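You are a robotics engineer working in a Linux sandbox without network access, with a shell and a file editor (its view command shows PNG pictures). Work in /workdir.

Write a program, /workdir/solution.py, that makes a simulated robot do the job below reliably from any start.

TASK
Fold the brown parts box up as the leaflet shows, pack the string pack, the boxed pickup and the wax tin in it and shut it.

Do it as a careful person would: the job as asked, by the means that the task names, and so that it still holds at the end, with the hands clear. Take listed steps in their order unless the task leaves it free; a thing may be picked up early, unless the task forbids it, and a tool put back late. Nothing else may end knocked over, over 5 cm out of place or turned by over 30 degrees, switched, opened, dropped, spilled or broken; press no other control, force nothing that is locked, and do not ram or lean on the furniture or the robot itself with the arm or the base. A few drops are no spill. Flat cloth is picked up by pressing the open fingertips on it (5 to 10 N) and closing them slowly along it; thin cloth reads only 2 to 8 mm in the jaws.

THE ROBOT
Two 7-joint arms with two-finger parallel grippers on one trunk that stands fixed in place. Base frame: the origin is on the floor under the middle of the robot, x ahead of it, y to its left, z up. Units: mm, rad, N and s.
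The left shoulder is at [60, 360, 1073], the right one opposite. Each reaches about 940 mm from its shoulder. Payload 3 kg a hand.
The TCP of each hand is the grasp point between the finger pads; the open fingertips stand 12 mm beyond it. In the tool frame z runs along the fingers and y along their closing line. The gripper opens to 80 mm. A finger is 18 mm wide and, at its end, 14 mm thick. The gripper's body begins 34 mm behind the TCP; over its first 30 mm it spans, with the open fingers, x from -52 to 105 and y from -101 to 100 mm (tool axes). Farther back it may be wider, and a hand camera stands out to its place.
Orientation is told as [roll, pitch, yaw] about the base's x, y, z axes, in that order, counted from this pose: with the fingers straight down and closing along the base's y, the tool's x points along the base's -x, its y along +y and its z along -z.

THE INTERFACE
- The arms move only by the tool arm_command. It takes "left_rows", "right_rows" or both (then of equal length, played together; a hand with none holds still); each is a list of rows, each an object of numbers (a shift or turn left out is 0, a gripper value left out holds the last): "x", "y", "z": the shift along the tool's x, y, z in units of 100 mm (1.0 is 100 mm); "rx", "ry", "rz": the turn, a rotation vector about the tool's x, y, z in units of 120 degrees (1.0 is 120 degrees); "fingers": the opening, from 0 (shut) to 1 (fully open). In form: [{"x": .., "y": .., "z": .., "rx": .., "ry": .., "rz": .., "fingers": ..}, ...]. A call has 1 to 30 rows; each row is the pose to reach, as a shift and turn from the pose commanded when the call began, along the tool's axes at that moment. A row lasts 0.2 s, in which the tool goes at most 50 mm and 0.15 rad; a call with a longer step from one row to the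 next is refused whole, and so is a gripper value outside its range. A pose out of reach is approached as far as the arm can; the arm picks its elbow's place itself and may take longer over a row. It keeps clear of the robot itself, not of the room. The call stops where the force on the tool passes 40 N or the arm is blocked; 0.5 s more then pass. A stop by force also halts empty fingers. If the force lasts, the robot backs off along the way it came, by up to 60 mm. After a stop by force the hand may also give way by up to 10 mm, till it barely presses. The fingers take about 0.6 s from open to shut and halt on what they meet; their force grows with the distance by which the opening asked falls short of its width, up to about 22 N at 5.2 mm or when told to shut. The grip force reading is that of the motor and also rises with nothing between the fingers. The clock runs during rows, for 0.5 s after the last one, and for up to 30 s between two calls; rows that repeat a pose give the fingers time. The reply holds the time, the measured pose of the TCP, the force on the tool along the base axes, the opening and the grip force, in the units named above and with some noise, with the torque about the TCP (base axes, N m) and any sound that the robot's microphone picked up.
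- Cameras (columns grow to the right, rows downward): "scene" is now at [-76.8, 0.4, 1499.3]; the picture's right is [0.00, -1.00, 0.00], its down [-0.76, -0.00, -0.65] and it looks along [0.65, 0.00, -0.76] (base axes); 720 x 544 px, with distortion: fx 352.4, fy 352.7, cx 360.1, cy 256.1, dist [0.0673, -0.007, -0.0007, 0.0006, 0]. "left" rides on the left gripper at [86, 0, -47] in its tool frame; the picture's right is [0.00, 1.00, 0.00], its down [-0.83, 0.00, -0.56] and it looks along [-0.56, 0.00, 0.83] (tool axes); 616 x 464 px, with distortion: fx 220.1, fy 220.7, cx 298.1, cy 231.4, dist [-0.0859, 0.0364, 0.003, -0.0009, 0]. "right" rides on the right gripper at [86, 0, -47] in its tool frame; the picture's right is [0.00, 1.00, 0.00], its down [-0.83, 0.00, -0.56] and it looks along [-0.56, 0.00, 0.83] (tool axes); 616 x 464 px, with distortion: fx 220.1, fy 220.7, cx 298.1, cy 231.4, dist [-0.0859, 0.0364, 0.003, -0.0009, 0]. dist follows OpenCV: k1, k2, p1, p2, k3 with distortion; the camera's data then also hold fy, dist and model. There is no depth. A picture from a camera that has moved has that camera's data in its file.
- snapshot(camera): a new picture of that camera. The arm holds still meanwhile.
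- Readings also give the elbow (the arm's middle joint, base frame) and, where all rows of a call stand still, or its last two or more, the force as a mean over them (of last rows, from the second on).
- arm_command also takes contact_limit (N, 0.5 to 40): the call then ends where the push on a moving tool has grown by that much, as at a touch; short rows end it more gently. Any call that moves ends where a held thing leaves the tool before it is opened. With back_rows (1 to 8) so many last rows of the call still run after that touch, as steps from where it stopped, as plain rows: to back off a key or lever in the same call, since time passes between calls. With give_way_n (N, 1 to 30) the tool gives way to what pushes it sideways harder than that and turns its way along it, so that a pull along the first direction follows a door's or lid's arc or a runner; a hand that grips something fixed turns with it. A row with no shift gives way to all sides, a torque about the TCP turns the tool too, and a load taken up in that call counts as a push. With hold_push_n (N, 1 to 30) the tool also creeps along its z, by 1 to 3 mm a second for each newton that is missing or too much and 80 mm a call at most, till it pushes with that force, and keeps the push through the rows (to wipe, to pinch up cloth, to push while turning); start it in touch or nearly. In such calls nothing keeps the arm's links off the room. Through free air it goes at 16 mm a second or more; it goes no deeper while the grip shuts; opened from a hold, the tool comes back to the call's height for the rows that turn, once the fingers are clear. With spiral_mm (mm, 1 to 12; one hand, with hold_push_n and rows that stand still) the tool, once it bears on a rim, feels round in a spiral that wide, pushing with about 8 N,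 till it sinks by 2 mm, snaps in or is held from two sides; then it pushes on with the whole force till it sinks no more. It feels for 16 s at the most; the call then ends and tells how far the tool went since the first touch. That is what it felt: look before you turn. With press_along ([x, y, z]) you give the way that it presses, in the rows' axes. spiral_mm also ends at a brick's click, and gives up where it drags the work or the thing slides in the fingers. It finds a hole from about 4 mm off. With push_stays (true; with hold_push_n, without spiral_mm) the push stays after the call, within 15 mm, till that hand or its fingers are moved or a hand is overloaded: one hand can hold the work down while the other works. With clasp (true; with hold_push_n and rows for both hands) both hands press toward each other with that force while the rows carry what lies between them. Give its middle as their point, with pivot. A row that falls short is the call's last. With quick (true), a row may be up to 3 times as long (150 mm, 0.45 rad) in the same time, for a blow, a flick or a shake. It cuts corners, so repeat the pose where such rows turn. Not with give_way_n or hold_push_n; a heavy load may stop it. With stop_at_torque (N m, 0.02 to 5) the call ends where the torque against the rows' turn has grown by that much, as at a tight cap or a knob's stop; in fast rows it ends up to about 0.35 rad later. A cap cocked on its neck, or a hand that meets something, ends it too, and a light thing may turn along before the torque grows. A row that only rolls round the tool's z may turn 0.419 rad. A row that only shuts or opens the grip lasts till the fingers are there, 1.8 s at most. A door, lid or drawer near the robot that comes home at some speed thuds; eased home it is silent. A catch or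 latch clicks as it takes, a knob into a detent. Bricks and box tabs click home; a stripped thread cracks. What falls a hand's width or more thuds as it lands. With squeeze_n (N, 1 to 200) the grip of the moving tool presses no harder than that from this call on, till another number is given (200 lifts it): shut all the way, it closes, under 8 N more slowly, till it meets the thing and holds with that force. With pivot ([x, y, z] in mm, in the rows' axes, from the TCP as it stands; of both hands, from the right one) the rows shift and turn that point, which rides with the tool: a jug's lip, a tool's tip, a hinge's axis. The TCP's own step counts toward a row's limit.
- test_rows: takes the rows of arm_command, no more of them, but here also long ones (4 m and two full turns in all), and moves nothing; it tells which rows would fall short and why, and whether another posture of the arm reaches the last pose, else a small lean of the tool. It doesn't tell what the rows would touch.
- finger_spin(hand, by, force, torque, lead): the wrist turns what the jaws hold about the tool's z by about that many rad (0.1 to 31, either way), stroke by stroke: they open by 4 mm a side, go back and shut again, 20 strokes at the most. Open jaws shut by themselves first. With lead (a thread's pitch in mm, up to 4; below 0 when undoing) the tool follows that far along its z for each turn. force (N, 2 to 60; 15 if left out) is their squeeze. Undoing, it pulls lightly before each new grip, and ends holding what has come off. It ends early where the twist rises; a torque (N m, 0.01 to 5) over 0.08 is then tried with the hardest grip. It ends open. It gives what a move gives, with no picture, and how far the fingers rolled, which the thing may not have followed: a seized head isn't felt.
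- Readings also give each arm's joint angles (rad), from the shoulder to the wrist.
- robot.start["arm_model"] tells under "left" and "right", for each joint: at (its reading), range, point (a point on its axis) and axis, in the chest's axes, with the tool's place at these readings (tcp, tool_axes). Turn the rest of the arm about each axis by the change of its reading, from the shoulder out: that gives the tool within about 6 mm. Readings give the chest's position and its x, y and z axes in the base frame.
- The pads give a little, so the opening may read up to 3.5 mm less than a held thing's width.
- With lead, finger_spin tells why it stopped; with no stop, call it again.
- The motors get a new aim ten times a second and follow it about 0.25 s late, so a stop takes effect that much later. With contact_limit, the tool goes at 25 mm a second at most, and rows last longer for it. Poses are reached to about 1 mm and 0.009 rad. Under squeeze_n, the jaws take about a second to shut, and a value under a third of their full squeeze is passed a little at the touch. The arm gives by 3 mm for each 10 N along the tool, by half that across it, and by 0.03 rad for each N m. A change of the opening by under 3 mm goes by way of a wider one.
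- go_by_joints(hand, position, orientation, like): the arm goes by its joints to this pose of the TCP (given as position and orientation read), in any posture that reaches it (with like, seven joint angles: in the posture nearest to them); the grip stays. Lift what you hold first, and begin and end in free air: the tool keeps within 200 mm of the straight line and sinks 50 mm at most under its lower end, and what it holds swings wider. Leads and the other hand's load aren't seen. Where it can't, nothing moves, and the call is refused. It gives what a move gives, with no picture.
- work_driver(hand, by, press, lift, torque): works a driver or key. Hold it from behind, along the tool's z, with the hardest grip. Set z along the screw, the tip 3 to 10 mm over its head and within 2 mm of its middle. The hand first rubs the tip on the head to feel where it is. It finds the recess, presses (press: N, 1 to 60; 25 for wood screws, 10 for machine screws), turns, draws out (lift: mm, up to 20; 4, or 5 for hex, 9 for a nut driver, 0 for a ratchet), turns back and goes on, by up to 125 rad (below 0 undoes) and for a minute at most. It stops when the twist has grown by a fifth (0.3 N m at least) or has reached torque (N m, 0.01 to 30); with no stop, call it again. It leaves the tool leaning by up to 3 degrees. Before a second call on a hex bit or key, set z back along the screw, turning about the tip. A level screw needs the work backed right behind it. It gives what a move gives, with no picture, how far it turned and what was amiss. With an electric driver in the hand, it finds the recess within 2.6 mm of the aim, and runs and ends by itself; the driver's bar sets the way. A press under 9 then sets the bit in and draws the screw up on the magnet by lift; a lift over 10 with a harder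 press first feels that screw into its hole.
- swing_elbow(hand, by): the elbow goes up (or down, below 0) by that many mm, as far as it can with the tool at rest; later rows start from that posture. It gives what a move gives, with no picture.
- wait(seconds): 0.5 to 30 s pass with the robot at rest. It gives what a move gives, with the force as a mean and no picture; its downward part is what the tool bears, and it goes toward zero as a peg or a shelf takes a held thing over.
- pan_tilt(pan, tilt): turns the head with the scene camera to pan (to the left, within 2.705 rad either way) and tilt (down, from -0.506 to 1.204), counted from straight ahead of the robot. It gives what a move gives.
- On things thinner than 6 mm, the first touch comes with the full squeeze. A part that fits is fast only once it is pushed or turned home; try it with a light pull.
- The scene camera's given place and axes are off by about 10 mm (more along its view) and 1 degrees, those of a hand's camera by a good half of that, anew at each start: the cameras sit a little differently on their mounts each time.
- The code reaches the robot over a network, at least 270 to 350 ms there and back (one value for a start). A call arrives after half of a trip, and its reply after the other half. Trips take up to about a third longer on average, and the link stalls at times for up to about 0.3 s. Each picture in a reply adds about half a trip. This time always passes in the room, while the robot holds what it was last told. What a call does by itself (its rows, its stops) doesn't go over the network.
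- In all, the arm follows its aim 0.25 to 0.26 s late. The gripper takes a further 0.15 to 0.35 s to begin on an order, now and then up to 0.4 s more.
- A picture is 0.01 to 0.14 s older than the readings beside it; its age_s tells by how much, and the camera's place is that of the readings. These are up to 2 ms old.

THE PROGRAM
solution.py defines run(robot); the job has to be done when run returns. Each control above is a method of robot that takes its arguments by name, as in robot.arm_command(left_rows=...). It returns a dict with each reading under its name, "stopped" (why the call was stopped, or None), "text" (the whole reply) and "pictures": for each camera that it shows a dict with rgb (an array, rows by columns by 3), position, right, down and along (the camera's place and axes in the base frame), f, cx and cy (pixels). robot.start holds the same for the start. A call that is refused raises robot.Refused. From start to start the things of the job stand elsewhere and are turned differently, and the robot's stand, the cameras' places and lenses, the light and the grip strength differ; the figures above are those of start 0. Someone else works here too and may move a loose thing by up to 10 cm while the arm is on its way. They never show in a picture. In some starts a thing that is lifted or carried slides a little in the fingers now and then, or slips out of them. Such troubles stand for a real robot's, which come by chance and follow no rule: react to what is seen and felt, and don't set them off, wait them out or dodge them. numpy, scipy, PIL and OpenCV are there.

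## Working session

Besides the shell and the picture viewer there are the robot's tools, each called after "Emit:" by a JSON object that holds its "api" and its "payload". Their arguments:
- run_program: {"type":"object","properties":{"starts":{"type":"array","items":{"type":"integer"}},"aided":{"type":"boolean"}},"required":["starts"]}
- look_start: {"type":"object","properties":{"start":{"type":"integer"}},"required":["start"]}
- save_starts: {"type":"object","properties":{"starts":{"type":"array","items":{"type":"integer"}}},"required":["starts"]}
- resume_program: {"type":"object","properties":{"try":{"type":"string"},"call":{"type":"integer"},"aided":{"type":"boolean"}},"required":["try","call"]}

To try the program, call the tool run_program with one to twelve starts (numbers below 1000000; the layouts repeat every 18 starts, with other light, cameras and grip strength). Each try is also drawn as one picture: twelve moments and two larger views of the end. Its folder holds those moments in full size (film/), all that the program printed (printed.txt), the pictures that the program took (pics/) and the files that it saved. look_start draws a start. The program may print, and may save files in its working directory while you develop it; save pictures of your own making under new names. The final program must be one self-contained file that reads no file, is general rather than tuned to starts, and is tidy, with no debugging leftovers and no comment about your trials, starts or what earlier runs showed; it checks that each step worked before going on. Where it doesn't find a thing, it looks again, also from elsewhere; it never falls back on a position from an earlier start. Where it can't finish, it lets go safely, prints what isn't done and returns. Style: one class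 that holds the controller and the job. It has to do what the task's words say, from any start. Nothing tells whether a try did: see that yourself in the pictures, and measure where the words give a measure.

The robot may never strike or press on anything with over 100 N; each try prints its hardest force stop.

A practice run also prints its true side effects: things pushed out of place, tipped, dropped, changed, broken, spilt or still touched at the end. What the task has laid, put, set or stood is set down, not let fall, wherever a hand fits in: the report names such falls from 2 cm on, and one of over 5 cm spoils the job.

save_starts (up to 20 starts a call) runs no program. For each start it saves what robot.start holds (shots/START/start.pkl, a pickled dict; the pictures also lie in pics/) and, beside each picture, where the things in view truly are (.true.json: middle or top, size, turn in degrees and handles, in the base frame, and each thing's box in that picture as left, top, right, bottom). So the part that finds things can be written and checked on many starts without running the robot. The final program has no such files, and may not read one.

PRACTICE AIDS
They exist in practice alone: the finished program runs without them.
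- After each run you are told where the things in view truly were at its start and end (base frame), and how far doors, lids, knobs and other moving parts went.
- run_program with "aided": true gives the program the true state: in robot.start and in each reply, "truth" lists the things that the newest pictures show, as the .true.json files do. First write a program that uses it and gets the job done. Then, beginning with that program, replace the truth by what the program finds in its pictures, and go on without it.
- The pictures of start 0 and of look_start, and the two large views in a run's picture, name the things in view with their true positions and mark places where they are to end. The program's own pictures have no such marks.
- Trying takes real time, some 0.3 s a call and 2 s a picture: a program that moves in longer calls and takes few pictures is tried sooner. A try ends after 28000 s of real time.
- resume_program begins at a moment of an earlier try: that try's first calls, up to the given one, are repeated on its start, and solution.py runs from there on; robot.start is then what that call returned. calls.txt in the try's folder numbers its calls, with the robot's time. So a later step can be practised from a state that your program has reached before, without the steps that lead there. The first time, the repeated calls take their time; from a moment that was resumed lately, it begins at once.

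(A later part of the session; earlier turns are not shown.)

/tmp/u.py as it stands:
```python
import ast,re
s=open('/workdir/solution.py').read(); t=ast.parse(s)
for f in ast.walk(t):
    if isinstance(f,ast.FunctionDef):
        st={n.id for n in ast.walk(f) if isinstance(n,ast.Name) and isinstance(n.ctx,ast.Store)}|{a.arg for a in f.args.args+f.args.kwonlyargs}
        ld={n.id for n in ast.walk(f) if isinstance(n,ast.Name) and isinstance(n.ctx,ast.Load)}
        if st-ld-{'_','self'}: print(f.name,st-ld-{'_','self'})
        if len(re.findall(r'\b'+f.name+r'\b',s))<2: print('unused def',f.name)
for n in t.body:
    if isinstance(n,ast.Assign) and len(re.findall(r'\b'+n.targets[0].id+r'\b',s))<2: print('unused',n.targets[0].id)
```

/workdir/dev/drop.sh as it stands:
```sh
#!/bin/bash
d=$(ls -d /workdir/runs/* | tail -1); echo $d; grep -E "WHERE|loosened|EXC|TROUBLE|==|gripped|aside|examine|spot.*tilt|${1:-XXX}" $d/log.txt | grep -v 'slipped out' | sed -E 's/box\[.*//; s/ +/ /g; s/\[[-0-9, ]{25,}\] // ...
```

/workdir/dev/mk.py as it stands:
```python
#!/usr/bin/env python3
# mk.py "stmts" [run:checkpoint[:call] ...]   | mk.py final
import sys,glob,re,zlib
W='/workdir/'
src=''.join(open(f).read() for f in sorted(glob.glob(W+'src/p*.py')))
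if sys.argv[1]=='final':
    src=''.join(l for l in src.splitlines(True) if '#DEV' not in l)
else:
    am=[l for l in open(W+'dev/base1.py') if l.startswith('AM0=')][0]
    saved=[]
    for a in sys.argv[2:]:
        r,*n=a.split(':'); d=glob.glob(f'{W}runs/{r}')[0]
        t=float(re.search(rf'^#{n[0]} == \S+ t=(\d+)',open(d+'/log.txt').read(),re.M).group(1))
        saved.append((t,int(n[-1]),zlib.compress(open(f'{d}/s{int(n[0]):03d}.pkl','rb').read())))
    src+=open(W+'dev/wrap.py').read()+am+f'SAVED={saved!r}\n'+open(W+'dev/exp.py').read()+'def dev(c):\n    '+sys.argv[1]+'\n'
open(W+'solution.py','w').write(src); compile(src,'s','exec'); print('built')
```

Emit:
{"api": "resume_program", "payload": {"try": "064_start29", "call": 104, "aided": true}}

```text
start 29: the program ran to its end; ended at 394 s after 103 calls; force stops 0; side effects: none; picture: runs/075_start29/film.png
truly, at the start (base frame, mm): brown parts box middle [457.0, -107.0, 741.0], turned -11.0 degrees; string pack middle [637.0, 174.0, 748.0], turned 104.0 degrees; brown parts box inside top [458.0, -106.0, 743.0], turned -11.0 degrees; boxed pickup middle [709.0, -37.0, 750.0], turned 154.0 degrees; wax tin middle [678.0, -210.0, 749.0], turned -90.0 degrees; brown parts box right front ear middle [542.0, -224.0, 741.0], turned to -0.0 degrees (shut 90.0, open 0.0); brown parts box lid flap middle [511.0, 161.0, 741.0], turned to 0.0 degrees (shut 90.0, open 0.0); brown parts box right side middle [562.0, -128.0, 741.0], turned to -0.0 degrees (shut 90.0, open 0.0); brown parts box wall top middle [433.0, -229.0, 741.0], turned to -0.0 degrees (shut 90.0, open 0.0); brown parts box front wall middle [439.0, -202.0, 741.0], turned to -0.0 degrees (shut 90.0, open 0.0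); brown parts box inner wall middle [428.0, -256.0, 741.0], turned to -0.0 degrees (shut 90.0, open 0.0); brown parts box lid middle [494.0, 76.0, 741.0], turned to -0.0 degrees (shut 90.0, open 0.0); brown parts box right lid wing middle [588.0, 61.0, 741.0], turned to 0.0 degrees (shut 90.0, open 0.0); brown parts box left lid wing middle [401.0, 98.0, 741.0], turned to 0.0 degrees (shut 90.0, open 0.0); brown parts box right back ear middle [580.0, -34.0, 741.0], turned to 0.0 degrees (shut 90.0, open 0.0); brown parts box left front ear middle [334.0, -182.0, 741.0], turned to -0.0 degrees (shut 90.0, open 0.0)
truly, at the end (base frame, mm): brown parts box middle [448.0, 23.0, 741.0], turned 9.0 degrees; string pack middle [659.0, 153.0, 748.0], turned 104.0 degrees; brown parts box inside top [448.0, 25.0, 743.0], turned 9.0 degrees; boxed pickup middle [699.0, -36.0, 750.0], turned 154.0 degrees; wax tin middle [678.0, -208.0, 749.0], turned -90.0 degrees; brown parts box lid flap middle [404.0, 294.0, 742.0], turned to -0.0 degrees (shut 90.0, open 0.0); brown parts box right lid wing middle [512.0, 227.0, 742.0], turned to 0.0 degrees (shut 90.0, open 0.0); brown parts box lid middle [418.0, 208.0, 742.0], turned to 0.0 degrees (shut 90.0, open 0.0); brown parts box left lid wing middle [323.0, 196.0, 742.0], turned to 0.2 degrees (shut 90.0, open 0.0); locating pin middle [696.0, 515.0, 762.0], turned 90.0 degrees; brown parts box right back ear middle [519.0, 132.0, 765.0], turned to -0.8 degrees (shut 90.0, open 0.0); brown parts box inner wall middle [473.0, -126.0, 742.0], turned to -0.0 degrees (shut 90.0, open 0.0); brown parts box back wall middle [433.0, 118.0, 741.0], turned to 0.0 degrees (shut 90.0, open 0.0); pin block middle [718.0, 515.0, 749.0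], turned -90.0 degrees; brown parts box left back ear middle [347.0, 104.0, 765.0], turned to -0.5 degrees (shut 90.0, open 0.0); locating pin middle [740.0, 515.0, 762.0], turned 90.0 degrees
truly, parts that move: brown parts box right front ear turns from 90 (shut) to 0 (open) degrees: -0 at the start, -9.1 to 0.1 on the way, -0.8 at the end; brown parts box lid flap turns from 90 (shut) to 0 (open) degrees: 0 at the start, 0 to 0 on the way, -0 at the end; brown parts box right side turns from 90 (shut) to 0 (open) degrees: -0 at the start, -0 to 139.1 on the way, 78.4 at the end; brown parts box wall top turns from 90 (shut) to 0 (open) degrees: -0 at the start, -0 to -0 on the way, -0 at the end; brown parts box front wall turns from 90 (shut) to 0 (open) degrees: -0 at the start, -0 to 0.1 on the way, 0.1 at the end; brown parts box inner wall turns from 90 (shut) to 0 (open) degrees: -0 at the start, -0 to -0 on the way, -0 at the end; brown parts box lid turns from 90 (shut) to 0 (open) degrees: -0 at the start, -0.1 to 0.1 on the way, 0 at the end; brown parts box right lid wing turns from 90 (shut) to 0 (open) degrees: 0 at the start, 0 to 0 on the way, 0 at the end
```

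```bash
cd /workdir; dev/drop.sh | grep -v "spot\|examine S" | head -50
```

```text
/workdir/runs/075_start29
#117 gripped 53.0 [-84.4 -7. -0.7] L[209 123 7] F[0 0 -1] g53 
#117 aside [208.8 123.1 7.5] [226.3 98.9 7.5] 
#137 gripped 45.8 [-33.7 0. 0. ] R[250 -95 6] F[0 -0 1] g46 
#137 aside [249.5 -95.6 6. ] [239. -94.8 6. ] 
#156 gripped 48.1 [20.3 0. 0. ] R[196 -263 7] F[0 0 0] g48 
#156 aside [ 195.1 -262.8 6. ] [ 195.1 -260.3 6. ] 
WHERE S [226 99 8] tilt 0 yaw 96 
WHERE P [239 -94 10] tilt 0 yaw 146 
WHERE T [194 -261 9] tilt 0 yaw -98 
#207 == fold_far_side t=394 real=235 J=0.19l7 l5:-0.6/0.15 r5:-0.5/0.02 
```

```bash
cd /workdir; dev/mk.py final; python3 /tmp/u.py; awk 'length>120{print FILENAME": "FNR}' solution.py; grep -n "DEV\|self.log\|fine(\|truth\|open(" solution.py; wc -l solution.py; python3 -m pyflakes solution.py 2>&1 | head; cp solution.py dev/fallback_076.py; cp -r src dev/src076
```

```text
built
unused def __init__
choose_grip {'offsets'}
1688 solution.py
python3.13: No module named pyflakes
```

Emit:
{"api": "run_program", "payload": {"starts": [2000,2001,2002,2003,2004,2005,2006,2007,2008,2009]}}

```text
start 2000: the program ran to its end; ended at 1317 s after 620 calls; force stops 0; side effects: none; picture: runs/076_start2000/film.png
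truly, at the start (base frame, mm): brown parts box middle [503.0, -6.0, 741.0], turned 36.0 degrees; string pack middle [687.0, 217.0, 748.0], turned 100.0 degrees; brown parts box inside top [502.0, -4.0, 743.0], turned 36.0 degrees; boxed pickup middle [724.0, 99.0, 750.0], turned -169.0 degrees; wax tin middle [724.0, -10.0, 749.0], turned 163.0 degrees; brown parts box inner wall middle [592.0, -129.0, 741.0], turned to -0.0 degrees (shut 90.0, open 0.0); brown parts box right lid wing middle [470.0, 205.0, 741.0], turned to 0.0 degrees (shut 90.0, open 0.0); brown parts box wall top middle [576.0, -107.0, 741.0], turned to -0.0 degrees (shut 90.0, open 0.0); brown parts box right back ear middle [533.0, 134.0, 741.0], turned to 0.0 degrees (shut 90.0, open 0.0); brown parts box front wall middle [559.0, -84.0, 741.0], turned to -0.0 degrees (shut 90.0, open 0.0); brown parts box lid middle [394.0, 146.0, 741.0], turned to -0.0 degrees (shut 90.0, open 0.0); brown parts box left front ear middle [474.0, -147.0, 741.0], turned to -0.0 degrees (shut 90.0, open 0.0); brown parts box back wall middle [447.0, 73.0, 741.0], turned to -0.0 degrees (shut 90.0, open 0.0); brown parts box lid flap middle [344.0, 217.0, 741.0], turned to 0.0 degrees (shut 90.0, open 0.0); brown parts box right front ear middle [646.0, -23.0, 741.0], turned to -0.0 degrees (shut 90.0, open 0.0); brown parts box right side middle [589.0, 56.0, 741.0], turned to -0.0 degrees (shut 90.0, open 0.0)
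truly, at the end (base frame, mm): brown parts box inside top [510.0, 21.0, 743.0], turned 8.0 degrees; brown parts box back wall middle [499.0, 92.0, 766.0], turned to 87.5 degrees (shut 90.0, open 0.0); brown parts box wall top middle [520.0, -48.0, 791.0], turned to 89.8 degrees (shut 90.0, open 0.0); brown parts box front wall middle [520.0, -51.0, 766.0], turned to 89.4 degrees (shut 90.0, open 0.0); brown parts box inner wall middle [519.0, -44.0, 766.0], turned to 89.4 degrees (shut 90.0, open 0.0); brown parts box lid middle [509.0, 27.0, 788.0], turned to 94.5 degrees (shut 90.0, open 0.0); pin block middle [768.0, 565.0, 749.0], turned -90.0 degrees; brown parts box left lid wing middle [433.0, 13.0, 770.0], turned to 90.1 degrees (shut 90.0, open 0.0); brown parts box left side middle [429.0, 8.0, 766.0], turned to 89.6 degrees (shut 90.0, open 0.0); brown parts box right side middle [591.0, 32.0, 766.0], turned to 89.6 degrees (shut 90.0, open 0.0)
truly, parts that move: brown parts box inner wall turns from 90 (shut) to 0 (open) degrees: -0 at the start, -0 to 124.8 on the way, 89.4 at the end; brown parts box right lid wing turns from 90 (shut) to 0 (open) degrees: 0 at the start, 0 to 165 on the way, 90.6 at the end; brown parts box wall top turns from 90 (shut) to 0 (open) degrees: -0 at the start, -0.2 to 91.3 on the way, 89.8 at the end; brown parts box right back ear turns from 90 (shut) to 0 (open) degrees: 0 at the start, -10.5 to 165.6 on the way, 89.5 at the end; brown parts box front wall turns from 90 (shut) to 0 (open) degrees: -0 at the start, -0.2 to 90.6 on the way, 89.4 at the end; brown parts box lid turns from 90 (shut) to 0 (open) degrees: -0 at the start, -0.7 to 94.5 on the way, 94.5 at the end; brown parts box left front ear turns from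 90 (shut) to 0 (open) degrees: -0 at the start, -11.5 to 143.4 on the way, 89.6 at the end; brown parts box back wall turns from 90 (shut) to 0 (open) degrees: -0 at the start, -0.9 to 90.5 on the way, 87.5 at the end
The box is folded, packed and shut.

start 2001: the program ran to its end; ended at 1320 s after 615 calls; force stops 0; side effects: none; picture: runs/076_start2001/film.png
truly, at the start (base frame, mm): brown parts box middle [488.0, -1.0, 741.0], turned -3.0 degrees; string pack middle [741.0, 135.0, 748.0], turned 98.0 degrees; brown parts box inside top [488.0, 1.0, 743.0], turned -3.0 degrees; boxed pickup middle [748.0, 2.0, 750.0], turned 65.0 degrees; wax tin middle [707.0, -123.0, 749.0], turned -172.0 degrees; brown parts box inner wall middle [481.0, -153.0, 741.0], turned to 0.0 degrees (shut 90.0, open 0.0); brown parts box wall top middle [482.0, -125.0, 741.0], turned to -0.0 degrees (shut 90.0, open 0.0); brown parts box front wall middle [483.0, -97.0, 741.0], turned to -0.0 degrees (shut 90.0, open 0.0); brown parts box right front ear middle [589.0, -103.0, 741.0], turned to -0.0 degrees (shut 90.0, open 0.0); brown parts box left front ear middle [377.0, -94.0, 741.0], turned to -0.0 degrees (shut 90.0, open 0.0); brown parts box right side middle [594.0, -6.0, 741.0], turned to -0.0 degrees (shut 90.0, open 0.0); brown parts box lid flap middle [500.0, 272.0, 741.0], turned to 0.0 degrees (shut 90.0, open 0.0); brown parts box left side middle [382.0, 4.0, 741.0], turned to -0.0 degrees (shut 90.0, open 0.0); brown parts box right lid wing middle [592.0, 185.0, 741.0], turned to 0.0 degrees (shut 90.0, open 0.0); brown parts box lid middle [496.0, 186.0, 741.0], turned to -0.0 degrees (shut 90.0, open 0.0); locating pin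 middle [746.0, 465.0, 762.0], turned 90.0 degrees
truly, at the end (base frame, mm): brown parts box inside top [539.0, 18.0, 743.0], turned 7.0 degrees; brown parts box back wall middle [531.0, 89.0, 766.0], turned to 87.6 degrees (shut 90.0, open 0.0); pin block middle [768.0, 465.0, 749.0], turned -90.0 degrees; brown parts box wall top middle [548.0, -51.0, 791.0], turned to 89.7 degrees (shut 90.0, open 0.0); brown parts box front wall middle [549.0, -55.0, 766.0], turned to 89.4 degrees (shut 90.0, open 0.0); brown parts box inner wall middle [548.0, -48.0, 766.0], turned to 89.5 degrees (shut 90.0, open 0.0); brown parts box lid middle [539.0, 24.0, 787.0], turned to 95.1 degrees (shut 90.0, open 0.0); brown parts box left lid wing middle [463.0, 12.0, 769.0], turned to 90.2 degrees (shut 90.0, open 0.0); brown parts box left side middle [459.0, 6.0, 766.0], turned to 89.7 degrees (shut 90.0, open 0.0)
truly, parts that move: brown parts box inner wall turns from 90 (shut) to 0 (open) degrees: 0 at the start, 0 to 122.9 on the way, 89.5 at the end; brown parts box wall top turns from 90 (shut) to 0 (open) degrees: -0 at the start, -0.2 to 91.4 on the way, 89.7 at the end; brown parts box front wall turns from 90 (shut) to 0 (open) degrees: -0 at the start, -0.3 to 90.6 on the way, 89.4 at the end; brown parts box right front ear turns from 90 (shut) to 0 (open) degrees: -0 at the start, -10.5 to 141.8 on the way, 89.6 at the end; brown parts box left front ear turns from 90 (shut) to 0 (open) degrees: -0 at the start, -8.3 to 143.5 on the way, 89.6 at the end; brown parts box right side turns from 90 (shut) to 0 (open) degrees: -0 at the start, -0 to 139.8 on the way, 89.7 at the end; brown parts box lid flap turns from 90 (shut) to 0 (open) degrees: 0 at the start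, 0 to 99.1 on the way, 84.6 at the end; brown parts box left side turns from 90 (shut) to 0 (open) degrees: -0 at the start, -0 to 138.7 on the way, 89.7 at the end
The box is folded, packed and shut.

start 2002: the program ran to its end; ended at 1263 s after 623 calls; force stops 0; side effects: none; picture: runs/076_start2002/film.png
truly, at the start (base frame, mm): brown parts box middle [473.0, -52.0, 741.0], turned -14.0 degrees; string pack middle [712.0, 134.0, 748.0], turned 108.0 degrees; brown parts box inside top [473.0, -50.0, 743.0], turned -14.0 degrees; boxed pickup middle [727.0, -18.0, 750.0], turned -118.0 degrees; wax tin middle [647.0, -260.0, 749.0], turned -150.0 degrees; brown parts box inner wall middle [436.0, -199.0, 741.0], turned to 0.0 degrees (shut 90.0, open 0.0); brown parts box wall top middle [443.0, -172.0, 741.0], turned to -0.0 degrees (shut 90.0, open 0.0); brown parts box front wall middle [449.0, -145.0, 741.0], turned to -0.0 degrees (shut 90.0, open 0.0); brown parts box right front ear middle [552.0, -172.0, 741.0], turned to -0.0 degrees (shut 90.0, open 0.0); brown parts box left front ear middle [346.0, -120.0, 741.0], turned to -0.0 degrees (shut 90.0, open 0.0); brown parts box right side middle [576.0, -77.0, 741.0], turned to -0.0 degrees (shut 90.0, open 0.0); brown parts box lid middle [518.0, 130.0, 741.0], turned to -0.0 degrees (shut 90.0, open 0.0); brown parts box left side middle [370.0, -26.0, 741.0], turned to -0.0 degrees (shut 90.0, open 0.0); brown parts box back wall middle [496.0, 42.0, 741.0], turned to -0.0 degrees (shut 90.0, open 0.0); brown parts box left lid wing middle [426.0, 156.0, 741.0], turned to 0.0 degrees (shut 90.0, open 0.0); brown parts box lid flap middle [539.0, 214.0, 741.0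], turned to 0.0 degrees (shut 90.0, open 0.0)
truly, at the end (base frame, mm): brown parts box inside top [519.0, 20.0, 743.0], turned 7.0 degrees; brown parts box back wall middle [510.0, 90.0, 766.0], turned to 87.6 degrees (shut 90.0, open 0.0); pin block middle [768.0, 465.0, 749.0], turned -90.0 degrees; brown parts box wall top middle [528.0, -50.0, 791.0], turned to 90.1 degrees (shut 90.0, open 0.0); brown parts box front wall middle [528.0, -53.0, 766.0], turned to 89.4 degrees (shut 90.0, open 0.0); brown parts box inner wall middle [527.0, -46.0, 766.0], turned to 89.0 degrees (shut 90.0, open 0.0); brown parts box lid middle [519.0, 25.0, 789.0], turned to 93.9 degrees (shut 90.0, open 0.0); brown parts box left lid wing middle [443.0, 13.0, 770.0], turned to 90.3 degrees (shut 90.0, open 0.0); brown parts box left side middle [438.0, 8.0, 766.0], turned to 89.5 degrees (shut 90.0, open 0.0); brown parts box right side middle [601.0, 28.0, 766.0], turned to 89.5 degrees (shut 90.0, open 0.0)
truly, parts that move: brown parts box inner wall turns from 90 (shut) to 0 (open) degrees: 0 at the start, 0 to 124.8 on the way, 89 at the end; brown parts box wall top turns from 90 (shut) to 0 (open) degrees: -0 at the start, -0.2 to 91.6 on the way, 90.1 at the end; brown parts box front wall turns from 90 (shut) to 0 (open) degrees: -0 at the start, -0.2 to 91.3 on the way, 89.4 at the end; brown parts box right front ear turns from 90 (shut) to 0 (open) degrees: -0 at the start, -10.9 to 143.3 on the way, 89.6 at the end; brown parts box left front ear turns from 90 (shut) to 0 (open) degrees: -0 at the start, -10.3 to 144.4 on the way, 89.6 at the end; brown parts box right side turns from 90 (shut) to 0 (open) degrees: -0 at the start, -0 to 140 on the way,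 89.5 at the end; brown parts box lid turns from 90 (shut) to 0 (open) degrees: -0 at the start, -0.7 to 93.9 on the way, 93.9 at the end; brown parts box left side turns from 90 (shut) to 0 (open) degrees: -0 at the start, -0 to 139.7 on the way, 89.5 at the end
The box is folded, packed and shut.

start 2003: the program ran to its end; ended at 1273 s after 619 calls; force stops 0; side effects: none; picture: runs/076_start2003/film.png
truly, at the start (base frame, mm): brown parts box middle [510.0, 81.0, 741.0], turned 21.0 degrees; string pack middle [689.0, 238.0, 748.0], turned 123.0 degrees; brown parts box inside top [509.0, 82.0, 743.0], turned 21.0 degrees; boxed pickup middle [717.0, 80.0, 750.0], turned -74.0 degrees; wax tin middle [605.0, -153.0, 749.0], turned -4.0 degrees; brown parts box lid middle [444.0, 256.0, 741.0], turned to 0.0 degrees (shut 90.0, open 0.0); brown parts box right lid wing middle [532.0, 293.0, 741.0], turned to 0.0 degrees (shut 90.0, open 0.0); brown parts box back wall middle [476.0, 171.0, 741.0], turned to -0.0 degrees (shut 90.0, open 0.0); brown parts box lid flap middle [413.0, 337.0, 741.0], turned to 0.0 degrees (shut 90.0, open 0.0); brown parts box left lid wing middle [353.0, 225.0, 741.0], turned to 0.0 degrees (shut 90.0, open 0.0); brown parts box right back ear middle [575.0, 208.0, 741.0], turned to 0.0 degrees (shut 90.0, open 0.0); brown parts box left back ear middle [377.0, 133.0, 741.0], turned to 0.0 degrees (shut 90.0, open 0.0); brown parts box inner wall middle [563.0, -61.0, 741.0], turned to 0.0 degrees (shut 90.0, open 0.0); brown parts box wall top middle [553.0, -35.0, 741.0], turned to -0.0 degrees (shut 90.0, open 0.0); brown parts box right side middle [609.0, 118.0, 741.0], turned to -0.0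 degrees (shut 90.0, open 0.0); brown parts box front wall middle [544.0, -9.0, 741.0], turned to -0.0 degrees (shut 90.0, open 0.0)
truly, at the end (base frame, mm): brown parts box middle [497.0, 26.0, 741.0], turned 6.0 degrees; brown parts box inside top [497.0, 28.0, 743.0], turned 6.0 degrees; brown parts box back wall middle [490.0, 98.0, 766.0], turned to 88.0 degrees (shut 90.0, open 0.0); pin block middle [768.0, 515.0, 749.0], turned -90.0 degrees; brown parts box wall top middle [504.0, -42.0, 791.0], turned to 90.0 degrees (shut 90.0, open 0.0); brown parts box front wall middle [504.0, -45.0, 766.0], turned to 89.4 degrees (shut 90.0, open 0.0); brown parts box lid middle [496.0, 33.0, 787.0], turned to 94.5 degrees (shut 90.0, open 0.0); brown parts box inner wall middle [503.0, -38.0, 766.0], turned to 89.2 degrees (shut 90.0, open 0.0); brown parts box left lid wing middle [420.0, 23.0, 769.0], turned to 91.4 degrees (shut 90.0, open 0.0); brown parts box left side middle [416.0, 18.0, 766.0], turned to 89.6 degrees (shut 90.0, open 0.0); brown parts box right side middle [578.0, 34.0, 766.0], turned to 89.6 degrees (shut 90.0, open 0.0)
truly, parts that move: brown parts box lid turns from 90 (shut) to 0 (open) degrees: 0 at the start, -0.6 to 94.5 on the way, 94.5 at the end; brown parts box right lid wing turns from 90 (shut) to 0 (open) degrees: 0 at the start, 0 to 165.4 on the way, 91.1 at the end; brown parts box back wall turns from 90 (shut) to 0 (open) degrees: -0 at the start, -0.9 to 90.5 on the way, 88 at the end; brown parts box lid flap turns from 90 (shut) to 0 (open) degrees: 0 at the start, 0 to 107.1 on the way, 85.2 at the end; brown parts box left lid wing turns from 90 (shut) to 0 (open) degrees: 0 at the start, -0.2 to 166.2 on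 the way, 91.4 at the end; brown parts box right back ear turns from 90 (shut) to 0 (open) degrees: 0 at the start, -8.8 to 165.5 on the way, 89.5 at the end; brown parts box left back ear turns from 90 (shut) to 0 (open) degrees: 0 at the start, -8.7 to 165.7 on the way, 89.5 at the end; brown parts box inner wall turns from 90 (shut) to 0 (open) degrees: 0 at the start, 0 to 124.1 on the way, 89.2 at the end
The box is folded, packed and shut.

start 2004: the program ran to its end; ended at 1305 s after 620 calls; force stops 0; side effects: none; picture: runs/076_start2004/film.png
truly, at the start (base frame, mm): brown parts box middle [476.0, -234.0, 741.0], turned 1.0 degrees; string pack middle [661.0, 96.0, 748.0], turned -91.0 degrees; brown parts box inside top [476.0, -232.0, 743.0], turned 1.0 degrees; boxed pickup middle [728.0, -88.0, 750.0], turned -92.0 degrees; wax tin middle [722.0, -277.0, 749.0], turned 73.0 degrees; brown parts box inner wall middle [478.0, -385.0, 741.0], turned to -0.0 degrees (shut 90.0, open 0.0); brown parts box wall top middle [478.0, -358.0, 741.0], turned to -0.0 degrees (shut 90.0, open 0.0); brown parts box front wall middle [477.0, -330.0, 741.0], turned to -0.0 degrees (shut 90.0, open 0.0); brown parts box right front ear middle [583.0, -329.0, 741.0], turned to -0.0 degrees (shut 90.0, open 0.0); brown parts box left front ear middle [371.0, -333.0, 741.0], turned to -0.0 degrees (shut 90.0, open 0.0); brown parts box lid flap middle [471.0, 40.0, 741.0], turned to 0.0 degrees (shut 90.0, open 0.0); brown parts box left lid wing middle [377.0, -45.0, 741.0], turned to 0.0 degrees (shut 90.0, open 0.0); brown parts box lid middle [473.0, -46.0, 741.0], turned to -0.0 degrees (shut 90.0, open 0.0); brown parts box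 right side middle [582.0, -232.0, 741.0], turned to -0.0 degrees (shut 90.0, open 0.0); brown parts box left side middle [370.0, -235.0, 741.0], turned to -0.0 degrees (shut 90.0, open 0.0); brown parts box right lid wing middle [568.0, -42.0, 741.0], turned to 0.0 degrees (shut 90.0, open 0.0)
truly, at the end (base frame, mm): brown parts box inside top [476.0, 16.0, 743.0], turned 6.0 degrees; pin block middle [718.0, 415.0, 749.0], turned -90.0 degrees; brown parts box back wall middle [468.0, 86.0, 766.0], turned to 88.9 degrees (shut 90.0, open 0.0); brown parts box wall top middle [484.0, -54.0, 791.0], turned to 89.8 degrees (shut 90.0, open 0.0); brown parts box front wall middle [484.0, -57.0, 766.0], turned to 89.4 degrees (shut 90.0, open 0.0); brown parts box inner wall middle [483.0, -50.0, 766.0], turned to 89.4 degrees (shut 90.0, open 0.0); brown parts box lid middle [475.0, 20.0, 788.0], turned to 93.6 degrees (shut 90.0, open 0.0); brown parts box right side middle [557.0, 23.0, 766.0], turned to 89.5 degrees (shut 90.0, open 0.0); brown parts box left lid wing middle [400.0, 9.0, 769.0], turned to 91.5 degrees (shut 90.0, open 0.0); brown parts box left side middle [395.0, 5.0, 766.0], turned to 89.6 degrees (shut 90.0, open 0.0)
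truly, parts that move: brown parts box inner wall turns from 90 (shut) to 0 (open) degrees: -0 at the start, -0 to 124.4 on the way, 89.4 at the end; brown parts box wall top turns from 90 (shut) to 0 (open) degrees: -0 at the start, -0.2 to 91.2 on the way, 89.8 at the end; brown parts box front wall turns from 90 (shut) to 0 (open) degrees: -0 at the start, -0.2 to 92 on the way, 89.4 at the end; brown parts box right front ear turns from 90 (shut) to 0 (open) degrees: -0 at the start, -9.2 to 144 on the way, 89.6 at the end; brown parts box left front ear turns from 90 (shut) to 0 (open) degrees: -0 at the start, -11.9 to 143.7 on the way, 89.6 at the end; brown parts box lid flap turns from 90 (shut) to 0 (open) degrees: 0 at the start, 0 to 110.5 on the way, 86.3 at the end; brown parts box left lid wing turns from 90 (shut) to 0 (open) degrees: 0 at the start, -0.1 to 165.6 on the way, 91.5 at the end; brown parts box lid turns from 90 (shut) to 0 (open) degrees: -0 at the start, -0.7 to 93.6 on the way, 93.6 at the end
The box is folded, packed and shut.

start 2005: the program ran to its end; ended at 1279 s after 624 calls; force stops 0; side effects: none; picture: runs/076_start2005/film.png
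truly, at the start (base frame, mm): brown parts box middle [432.0, 135.0, 741.0], turned 16.0 degrees; string pack middle [568.0, -157.0, 748.0], turned -13.0 degrees; brown parts box inside top [432.0, 136.0, 743.0], turned 16.0 degrees; boxed pickup middle [619.0, 281.0, 750.0], turned 109.0 degrees; wax tin middle [601.0, -40.0, 749.0], turned -105.0 degrees; brown parts box inner wall middle [474.0, -11.0, 741.0], turned to 0.0 degrees (shut 90.0, open 0.0); brown parts box right lid wing middle [472.0, 344.0, 741.0], turned to 0.0 degrees (shut 90.0, open 0.0); brown parts box wall top middle [466.0, 15.0, 741.0], turned to -0.0 degrees (shut 90.0, open 0.0); brown parts box right back ear middle [508.0, 256.0, 741.0], turned to 0.0 degrees (shut 90.0, open 0.0); brown parts box right front ear middle [561.0, 70.0, 741.0], turned to -0.0 degrees (shut 90.0, open 0.0); brown parts box front wall middle [459.0, 42.0, 741.0], turned to -0.0 degrees (shut 90.0, open 0.0); locating pin middle [696.0, 565.0, 762.0], turned 90.0 degrees; brown parts box lid middle [381.0, 315.0, 741.0], turned to 0.0 degrees (shut 90.0, open 0.0); brown parts box right side middle [534.0, 164.0, 741.0], turned to -0.0 degrees (shut 90.0, open 0.0); brown parts box left front ear middle [357.0, 12.0, 741.0], turned to -0.0 degrees (shut 90.0, open 0.0); brown parts box back wall middle [406.0, 227.0, 741.0], turned to -0.0 degrees (shut 90.0, open 0.0)
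truly, at the end (base frame, mm): brown parts box inside top [441.0, 32.0, 743.0], turned 5.0 degrees; brown parts box back wall middle [435.0, 102.0, 766.0], turned to 88.9 degrees (shut 90.0, open 0.0); pin block middle [718.0, 565.0, 749.0], turned -90.0 degrees; brown parts box wall top middle [447.0, -38.0, 791.0], turned to 89.7 degrees (shut 90.0, open 0.0); brown parts box lid middle [441.0, 36.0, 788.0], turned to 93.0 degrees (shut 90.0, open 0.0); brown parts box front wall middle [447.0, -41.0, 766.0], turned to 89.4 degrees (shut 90.0, open 0.0); brown parts box inner wall middle [447.0, -34.0, 766.0], turned to 89.4 degrees (shut 90.0, open 0.0); brown parts box right side middle [523.0, 37.0, 766.0], turned to 89.4 degrees (shut 90.0, open 0.0); brown parts box left lid wing middle [364.0, 27.0, 770.0], turned to 90.5 degrees (shut 90.0, open 0.0); brown parts box left side middle [360.0, 23.0, 766.0], turned to 89.4 degrees (shut 90.0, open 0.0)
truly, parts that move: brown parts box inner wall turns from 90 (shut) to 0 (open) degrees: 0 at the start, 0 to 124.7 on the way, 89.4 at the end; brown parts box right lid wing turns from 90 (shut) to 0 (open) degrees: 0 at the start, 0 to 165.5 on the way, 91.2 at the end; brown parts box wall top turns from 90 (shut) to 0 (open) degrees: -0 at the start, -0.2 to 91.2 on the way, 89.7 at the end; brown parts box right back ear turns from 90 (shut) to 0 (open) degrees: 0 at the start, -10.3 to 165.1 on the way, 89.5 at the end; brown parts box right front ear turns from 90 (shut) to 0 (open) degrees: -0 at the start, -10.3 to 144.3 on the way, 89.6 at the end; brown parts box front wall turns from 90 (shut) to 0 (open) degrees: -0 at the start, -0.2 to 92.3 on the way, 89.4 at the end; brown parts box lid turns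 from 90 (shut) to 0 (open) degrees: 0 at the start, -0.6 to 93 on the way, 93 at the end; brown parts box right side turns from 90 (shut) to 0 (open) degrees: -0 at the start, -0 to 139.7 on the way, 89.4 at the end
The box is folded, packed and shut.

start 2006: the program ran to its end; ended at 442 s after 218 calls; force stops 5, the hardest at 44 N; side effects: none; picture: runs/076_start2006/film.png
truly, at the start (base frame, mm): brown parts box middle [594.0, -37.0, 741.0], turned 31.0 degrees; string pack middle [744.0, 373.0, 748.0], turned -164.0 degrees; brown parts box inside top [593.0, -36.0, 743.0], turned 31.0 degrees; boxed pickup middle [761.0, 181.0, 750.0], turned -155.0 degrees; wax tin middle [788.0, 8.0, 749.0], turned 168.0 degrees; brown parts box wall top middle [658.0, -144.0, 741.0], turned to -0.0 degrees (shut 90.0, open 0.0); brown parts box inner wall middle [672.0, -167.0, 741.0], turned to -0.0 degrees (shut 90.0, open 0.0); brown parts box front wall middle [644.0, -120.0, 741.0], turned to -0.0 degrees (shut 90.0, open 0.0); brown parts box left front ear middle [553.0, -175.0, 741.0], turned to -0.0 degrees (shut 90.0, open 0.0); brown parts box right front ear middle [735.0, -67.0, 741.0], turned to -0.0 degrees (shut 90.0, open 0.0); brown parts box left side middle [503.0, -91.0, 741.0], turned to -0.0 degrees (shut 90.0, open 0.0); brown parts box lid flap middle [455.0, 198.0, 741.0], turned to 0.0 degrees (shut 90.0, open 0.0); brown parts box right lid wing middle [579.0, 175.0, 741.0], turned to 0.0 degrees (shut 90.0, open 0.0); brown parts box right side middle [686.0, 17.0, 741.0], turned to -0.0 degrees (shut 90.0, open 0.0); brown parts box lid middle [499.0, 124.0, 741.0], turned to -0.0 degrees (shut 90.0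, open 0.0); brown parts box back wall middle [545.0, 46.0, 741.0], turned to -0.0 degrees (shut 90.0, open 0.0)
truly, at the end (base frame, mm): brown parts box middle [595.0, -35.0, 742.0], turned 31.0 degrees; string pack middle [744.0, 373.0, 748.0], turned -164.0 degrees; brown parts box inside top [594.0, -34.0, 743.0], turned 31.0 degrees; boxed pickup middle [761.0, 181.0, 750.0], turned -155.0 degrees; wax tin middle [788.0, 8.0, 749.0], turned 168.0 degrees; brown parts box lid flap middle [455.0, 200.0, 741.0], turned to -0.0 degrees (shut 90.0, open 0.0); brown parts box left front ear middle [553.0, -173.0, 742.0], turned to 0.0 degrees (shut 90.0, open 0.0); brown parts box right lid wing middle [580.0, 177.0, 742.0], turned to 0.0 degrees (shut 90.0, open 0.0); brown parts box lid middle [499.0, 126.0, 741.0], turned to 0.0 degrees (shut 90.0, open 0.0); brown parts box left side middle [504.0, -90.0, 742.0], turned to 0.0 degrees (shut 90.0, open 0.0); brown parts box left lid wing middle [415.0, 79.0, 741.0], turned to -0.0 degrees (shut 90.0, open 0.0); brown parts box inner wall middle [672.0, -166.0, 742.0], turned to -0.0 degrees (shut 90.0, open 0.0); brown parts box wall top middle [658.0, -142.0, 742.0], turned to -0.0 degrees (shut 90.0, open 0.0); brown parts box front wall middle [644.0, -118.0, 742.0], turned to 0.0 degrees (shut 90.0, open 0.0); brown parts box right back ear middle [637.0, 101.0, 742.0], turned to 0.0 degrees (shut 90.0, open 0.0); brown parts box back wall middle [546.0, 47.0, 742.0], turned to -0.0 degrees (shut 90.0, open 0.0)
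truly, parts that move: brown parts box wall top turns from 90 (shut) to 0 (open) degrees: -0 at the start, -0 to -0 on the way, -0 at the end; brown parts box inner wall turns from 90 (shut) to 0 (open) degrees: -0 at the start, -0 to -0 on the way, -0 at the end; brown parts box front wall turns from 90 (shut) to 0 (open) degrees: -0 at the start, -0 to -0 on the way, 0 at the end; brown parts box left front ear turns from 90 (shut) to 0 (open) degrees: -0 at the start, -0 to -0 on the way, 0 at the end; brown parts box right front ear turns from 90 (shut) to 0 (open) degrees: -0 at the start, -0 to -0 on the way, 0 at the end; brown parts box left side turns from 90 (shut) to 0 (open) degrees: -0 at the start, -0 to -0 on the way, 0 at the end; brown parts box lid flap turns from 90 (shut) to 0 (open) degrees: 0 at the start, 0 to 0 on the way, -0 at the end; brown parts box right lid wing turns from 90 (shut) to 0 (open) degrees: 0 at the start, 0 to 0 on the way, 0 at the end
fold near side: a pose is out of reach
The left hand is held up: a pose is out of reach
The right hand is held up: stopped in row 8 (left hand): the force on the tool passed its limit at 44 N (the readings are from after the stop) (hand on the other arm); the commanded pose is now the measured one
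fold near side: a pose is out of reach
fold near side: a pose is out of reach
The left hand is held up: a pose is out of reach
The right hand is held up: stopped in row 8 (right hand): the force on the tool passed its limit at 40 N (the readings are from after the stop) (hand on the other arm); the commanded pose is now the measured one
fold near side: a pose is out of reach
The left hand is held up: a pose is out of reach
The right hand is held up: stopped in row 8 (right hand): the force on the tool passed its limit at 44 N (the readings are from after the stop) (hand on the other arm); the commanded pose is now the measured one
fold near side: a pose is out of reach
The left hand is held up: a pose is out of reach
The right hand is held up: stopped in row 7 (right hand): the force on the tool passed its limit at 40 N (the readings are from after the stop) (hand on the other arm); the commanded pose is now the measured one
fold near side: a pose is out of reach
Not done: fold near side, square up, fold far side, fold front ears, fold back ears, raise front wall, lock front wall, raise back wall, fold near wing, fold far wing, crease flap, set tray down, pack string pack, pack boxed pickup, pack wax tin, shut
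The left hand is held up: a pose is out of reach
The right hand is held up: stopped in row 7 (right hand): the force on the tool passed its limit at 40 N (the readings are from after the stop) (hand on the other arm); the commanded pose is now the measured one

start 2007: the program ran to its end; ended at 1357 s after 651 calls; force stops 0; side effects: none; picture: runs/076_start2007/film.png
truly, at the start (base frame, mm): brown parts box middle [648.0, -5.0, 741.0], turned -6.0 degrees; string pack middle [860.0, 61.0, 748.0], turned -9.0 degrees; brown parts box inside top [648.0, -3.0, 743.0], turned -6.0 degrees; boxed pickup middle [864.0, -65.0, 750.0], turned -66.0 degrees; wax tin middle [746.0, -253.0, 749.0], turned -30.0 degrees; brown parts box lid middle [669.0, 181.0, 741.0], turned to -0.0 degrees (shut 90.0, open 0.0); brown parts box back wall middle [659.0, 91.0, 741.0], turned to -0.0 degrees (shut 90.0, open 0.0); brown parts box left lid wing middle [575.0, 195.0, 741.0], turned to 0.0 degrees (shut 90.0, open 0.0); brown parts box lid flap middle [679.0, 267.0, 741.0], turned to 0.0 degrees (shut 90.0, open 0.0); brown parts box right lid wing middle [764.0, 174.0, 741.0], turned to 0.0 degrees (shut 90.0, open 0.0); brown parts box left back ear middle [553.0, 102.0, 741.0], turned to 0.0 degrees (shut 90.0, open 0.0); brown parts box right back ear middle [764.0, 79.0, 741.0], turned to 0.0 degrees (shut 90.0, open 0.0); brown parts box left side middle [542.0, 7.0, 741.0], turned to -0.0 degrees (shut 90.0, open 0.0); brown parts box inner wall middle [631.0, -155.0, 741.0], turned to 0.0 degrees (shut 90.0, open 0.0); brown parts box right side middle [753.0, -17.0, 741.0], turned to -0.0 degrees (shut 90.0, open 0.0); brown parts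 box wall top middle [634.0, -128.0, 741.0], turned to -0.0 degrees (shut 90.0, open 0.0)
truly, at the end (base frame, mm): brown parts box inside top [614.0, 23.0, 743.0], turned 7.0 degrees; brown parts box back wall middle [605.0, 94.0, 766.0], turned to 87.6 degrees (shut 90.0, open 0.0); brown parts box wall top middle [623.0, -46.0, 791.0], turned to 89.6 degrees (shut 90.0, open 0.0); brown parts box front wall middle [623.0, -50.0, 766.0], turned to 89.4 degrees (shut 90.0, open 0.0); brown parts box left lid wing middle [538.0, 17.0, 769.0], turned to 90.7 degrees (shut 90.0, open 0.0); brown parts box inner wall middle [622.0, -43.0, 766.0], turned to 89.6 degrees (shut 90.0, open 0.0); brown parts box lid middle [614.0, 29.0, 788.0], turned to 94.9 degrees (shut 90.0, open 0.0); brown parts box left side middle [533.0, 12.0, 766.0], turned to 89.7 degrees (shut 90.0, open 0.0)
truly, parts that move: brown parts box lid turns from 90 (shut) to 0 (open) degrees: -0 at the start, -0.7 to 94.9 on the way, 94.9 at the end; brown parts box back wall turns from 90 (shut) to 0 (open) degrees: -0 at the start, -0.8 to 90.6 on the way, 87.6 at the end; brown parts box left lid wing turns from 90 (shut) to 0 (open) degrees: 0 at the start, 0 to 165.2 on the way, 90.7 at the end; brown parts box lid flap turns from 90 (shut) to 0 (open) degrees: 0 at the start, 0 to 103 on the way, 84.8 at the end; brown parts box right lid wing turns from 90 (shut) to 0 (open) degrees: 0 at the start, 0 to 168.2 on the way, 92.2 at the end; brown parts box left back ear turns from 90 (shut) to 0 (open) degrees: 0 at the start, -10 to 169.2 on the way, 89.6 at the end; brown parts box right back ear turns from 90 (shut) to 0 (open) degrees: 0 at the start, -7.9 to 168.5 on the way, 89.6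 at the end; brown parts box left side turns from 90 (shut) to 0 (open) degrees: -0 at the start, -0 to 139.5 on the way, 89.7 at the end
The box is folded, packed and shut.

start 2008: the program ran to its end; ended at 1299 s after 613 calls; force stops 0; side effects: none; picture: runs/076_start2008/film.png
truly, at the start (base frame, mm): brown parts box middle [611.0, -101.0, 741.0], turned -13.0 degrees; string pack middle [829.0, 139.0, 748.0], turned 106.0 degrees; brown parts box inside top [612.0, -99.0, 743.0], turned -13.0 degrees; boxed pickup middle [834.0, 6.0, 750.0], turned 26.0 degrees; wax tin middle [800.0, -181.0, 749.0], turned 155.0 degrees; brown parts box left front ear middle [487.0, -173.0, 741.0], turned to -0.0 degrees (shut 90.0, open 0.0); brown parts box inner wall middle [578.0, -249.0, 741.0], turned to 0.0 degrees (shut 90.0, open 0.0); brown parts box wall top middle [584.0, -222.0, 741.0], turned to -0.0 degrees (shut 90.0, open 0.0); brown parts box front wall middle [590.0, -195.0, 741.0], turned to -0.0 degrees (shut 90.0, open 0.0); brown parts box left lid wing middle [560.0, 106.0, 741.0], turned to 0.0 degrees (shut 90.0, open 0.0); brown parts box left side middle [508.0, -78.0, 741.0], turned to -0.0 degrees (shut 90.0, open 0.0); brown parts box right front ear middle [694.0, -219.0, 741.0], turned to -0.0 degrees (shut 90.0, open 0.0); brown parts box left back ear middle [529.0, 16.0, 741.0], turned to 0.0 degrees (shut 90.0, open 0.0); brown parts box lid middle [652.0, 82.0, 741.0], turned to 0.0 degrees (shut 90.0, open 0.0); brown parts box lid flap middle [671.0, 166.0, 741.0], turned to 0.0 degrees (shut 90.0, open 0.0); brown parts box right side middle [715.0, -124.0, 741.0], turned to -0.0 degrees (shut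 90.0, open 0.0)
truly, at the end (base frame, mm): brown parts box inside top [606.0, 26.0, 743.0], turned 4.0 degrees; brown parts box back wall middle [601.0, 96.0, 766.0], turned to 87.6 degrees (shut 90.0, open 0.0); brown parts box wall top middle [611.0, -44.0, 791.0], turned to 89.8 degrees (shut 90.0, open 0.0); brown parts box left lid wing middle [530.0, 24.0, 769.0], turned to 91.9 degrees (shut 90.0, open 0.0); brown parts box front wall middle [611.0, -48.0, 766.0], turned to 89.4 degrees (shut 90.0, open 0.0); brown parts box left side middle [525.0, 18.0, 766.0], turned to 89.7 degrees (shut 90.0, open 0.0); brown parts box lid middle [606.0, 31.0, 788.0], turned to 94.9 degrees (shut 90.0, open 0.0); brown parts box inner wall middle [611.0, -41.0, 766.0], turned to 89.3 degrees (shut 90.0, open 0.0)
truly, parts that move: brown parts box left front ear turns from 90 (shut) to 0 (open) degrees: -0 at the start, -7.4 to 144.8 on the way, 89.6 at the end; brown parts box inner wall turns from 90 (shut) to 0 (open) degrees: 0 at the start, 0 to 123.6 on the way, 89.3 at the end; brown parts box wall top turns from 90 (shut) to 0 (open) degrees: -0 at the start, -0.2 to 91.4 on the way, 89.8 at the end; brown parts box front wall turns from 90 (shut) to 0 (open) degrees: -0 at the start, -0.2 to 92 on the way, 89.4 at the end; brown parts box left lid wing turns from 90 (shut) to 0 (open) degrees: 0 at the start, 0 to 167.5 on the way, 91.9 at the end; brown parts box left side turns from 90 (shut) to 0 (open) degrees: -0 at the start, -0 to 138.3 on the way, 89.7 at the end; brown parts box right front ear turns from 90 (shut) to 0 (open) degrees: -0 at the start, -10 to 141.6 on the way, 89.6 at the end; brown parts box left back ear turns from 90 (shut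) to 0 (open) degrees: 0 at the start, -7.3 to 167.9 on the way, 89.5 at the end
The box is folded, packed and shut.

start 2009: the program ran to its end; ended at 1257 s after 623 calls; force stops 0; side effects: none; picture: runs/076_start2009/film.png
truly, at the start (base frame, mm): brown parts box middle [457.0, -107.0, 741.0], turned -11.0 degrees; string pack middle [637.0, 174.0, 748.0], turned 104.0 degrees; brown parts box inside top [458.0, -106.0, 743.0], turned -11.0 degrees; boxed pickup middle [709.0, -37.0, 750.0], turned 154.0 degrees; wax tin middle [678.0, -210.0, 749.0], turned -90.0 degrees; brown parts box lid flap middle [511.0, 161.0, 741.0], turned to 0.0 degrees (shut 90.0, open 0.0); brown parts box right lid wing middle [588.0, 61.0, 741.0], turned to 0.0 degrees (shut 90.0, open 0.0); brown parts box lid middle [494.0, 76.0, 741.0], turned to -0.0 degrees (shut 90.0, open 0.0); brown parts box right front ear middle [542.0, -224.0, 741.0], turned to -0.0 degrees (shut 90.0, open 0.0); brown parts box right back ear middle [580.0, -34.0, 741.0], turned to 0.0 degrees (shut 90.0, open 0.0); brown parts box right side middle [562.0, -128.0, 741.0], turned to -0.0 degrees (shut 90.0, open 0.0); brown parts box inner wall middle [428.0, -256.0, 741.0], turned to -0.0 degrees (shut 90.0, open 0.0); brown parts box wall top middle [433.0, -229.0, 741.0], turned to -0.0 degrees (shut 90.0, open 0.0); brown parts box left lid wing middle [401.0, 98.0, 741.0], turned to 0.0 degrees (shut 90.0, open 0.0); brown parts box front wall middle [439.0, -202.0, 741.0], turned to -0.0 degrees (shut 90.0, open 0.0); leaflet middle [886.0, 18.0, 873.0], turned -87.0 degrees
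truly, at the end (base frame, mm): brown parts box middle [465.0, 22.0, 741.0], turned 10.0 degrees; brown parts box inside top [464.0, 24.0, 743.0], turned 10.0 degrees; pin block middle [718.0, 515.0, 749.0], turned -90.0 degrees; brown parts box back wall middle [452.0, 93.0, 766.0], turned to 87.6 degrees (shut 90.0, open 0.0); brown parts box wall top middle [476.0, -46.0, 791.0], turned to 89.9 degrees (shut 90.0, open 0.0); brown parts box front wall middle [477.0, -49.0, 766.0], turned to 89.4 degrees (shut 90.0, open 0.0); brown parts box inner wall middle [476.0, -42.0, 766.0], turned to 89.2 degrees (shut 90.0, open 0.0); brown parts box lid middle [463.0, 29.0, 787.0], turned to 95.0 degrees (shut 90.0, open 0.0); brown parts box right side middle [545.0, 36.0, 766.0], turned to 89.7 degrees (shut 90.0, open 0.0); brown parts box left lid wing middle [388.0, 13.0, 769.0], turned to 91.8 degrees (shut 90.0, open 0.0); brown parts box left side middle [384.0, 8.0, 766.0], turned to 89.7 degrees (shut 90.0, open 0.0)
truly, parts that move: brown parts box lid flap turns from 90 (shut) to 0 (open) degrees: 0 at the start, 0 to 101.1 on the way, 84.6 at the end; brown parts box right lid wing turns from 90 (shut) to 0 (open) degrees: 0 at the start, 0 to 167.3 on the way, 91.8 at the end; brown parts box lid turns from 90 (shut) to 0 (open) degrees: -0 at the start, -0.6 to 95 on the way, 95 at the end; brown parts box right front ear turns from 90 (shut) to 0 (open) degrees: -0 at the start, -9.3 to 141.5 on the way, 89.6 at the end; brown parts box right back ear turns from 90 (shut) to 0 (open) degrees: 0 at the start, -9.3 to 167.7 on the way, 89.6 at the end; brown parts box right side turns from 90 (shut) to 0 (open) degrees: -0 at the start, -0 to 139.2 on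 the way, 89.7 at the end; brown parts box inner wall turns from 90 (shut) to 0 (open) degrees: -0 at the start, -0 to 125 on the way, 89.2 at the end; brown parts box wall top turns from 90 (shut) to 0 (open) degrees: -0 at the start, -0.2 to 91.4 on the way, 89.9 at the end
The box is folded, packed and shut.
```

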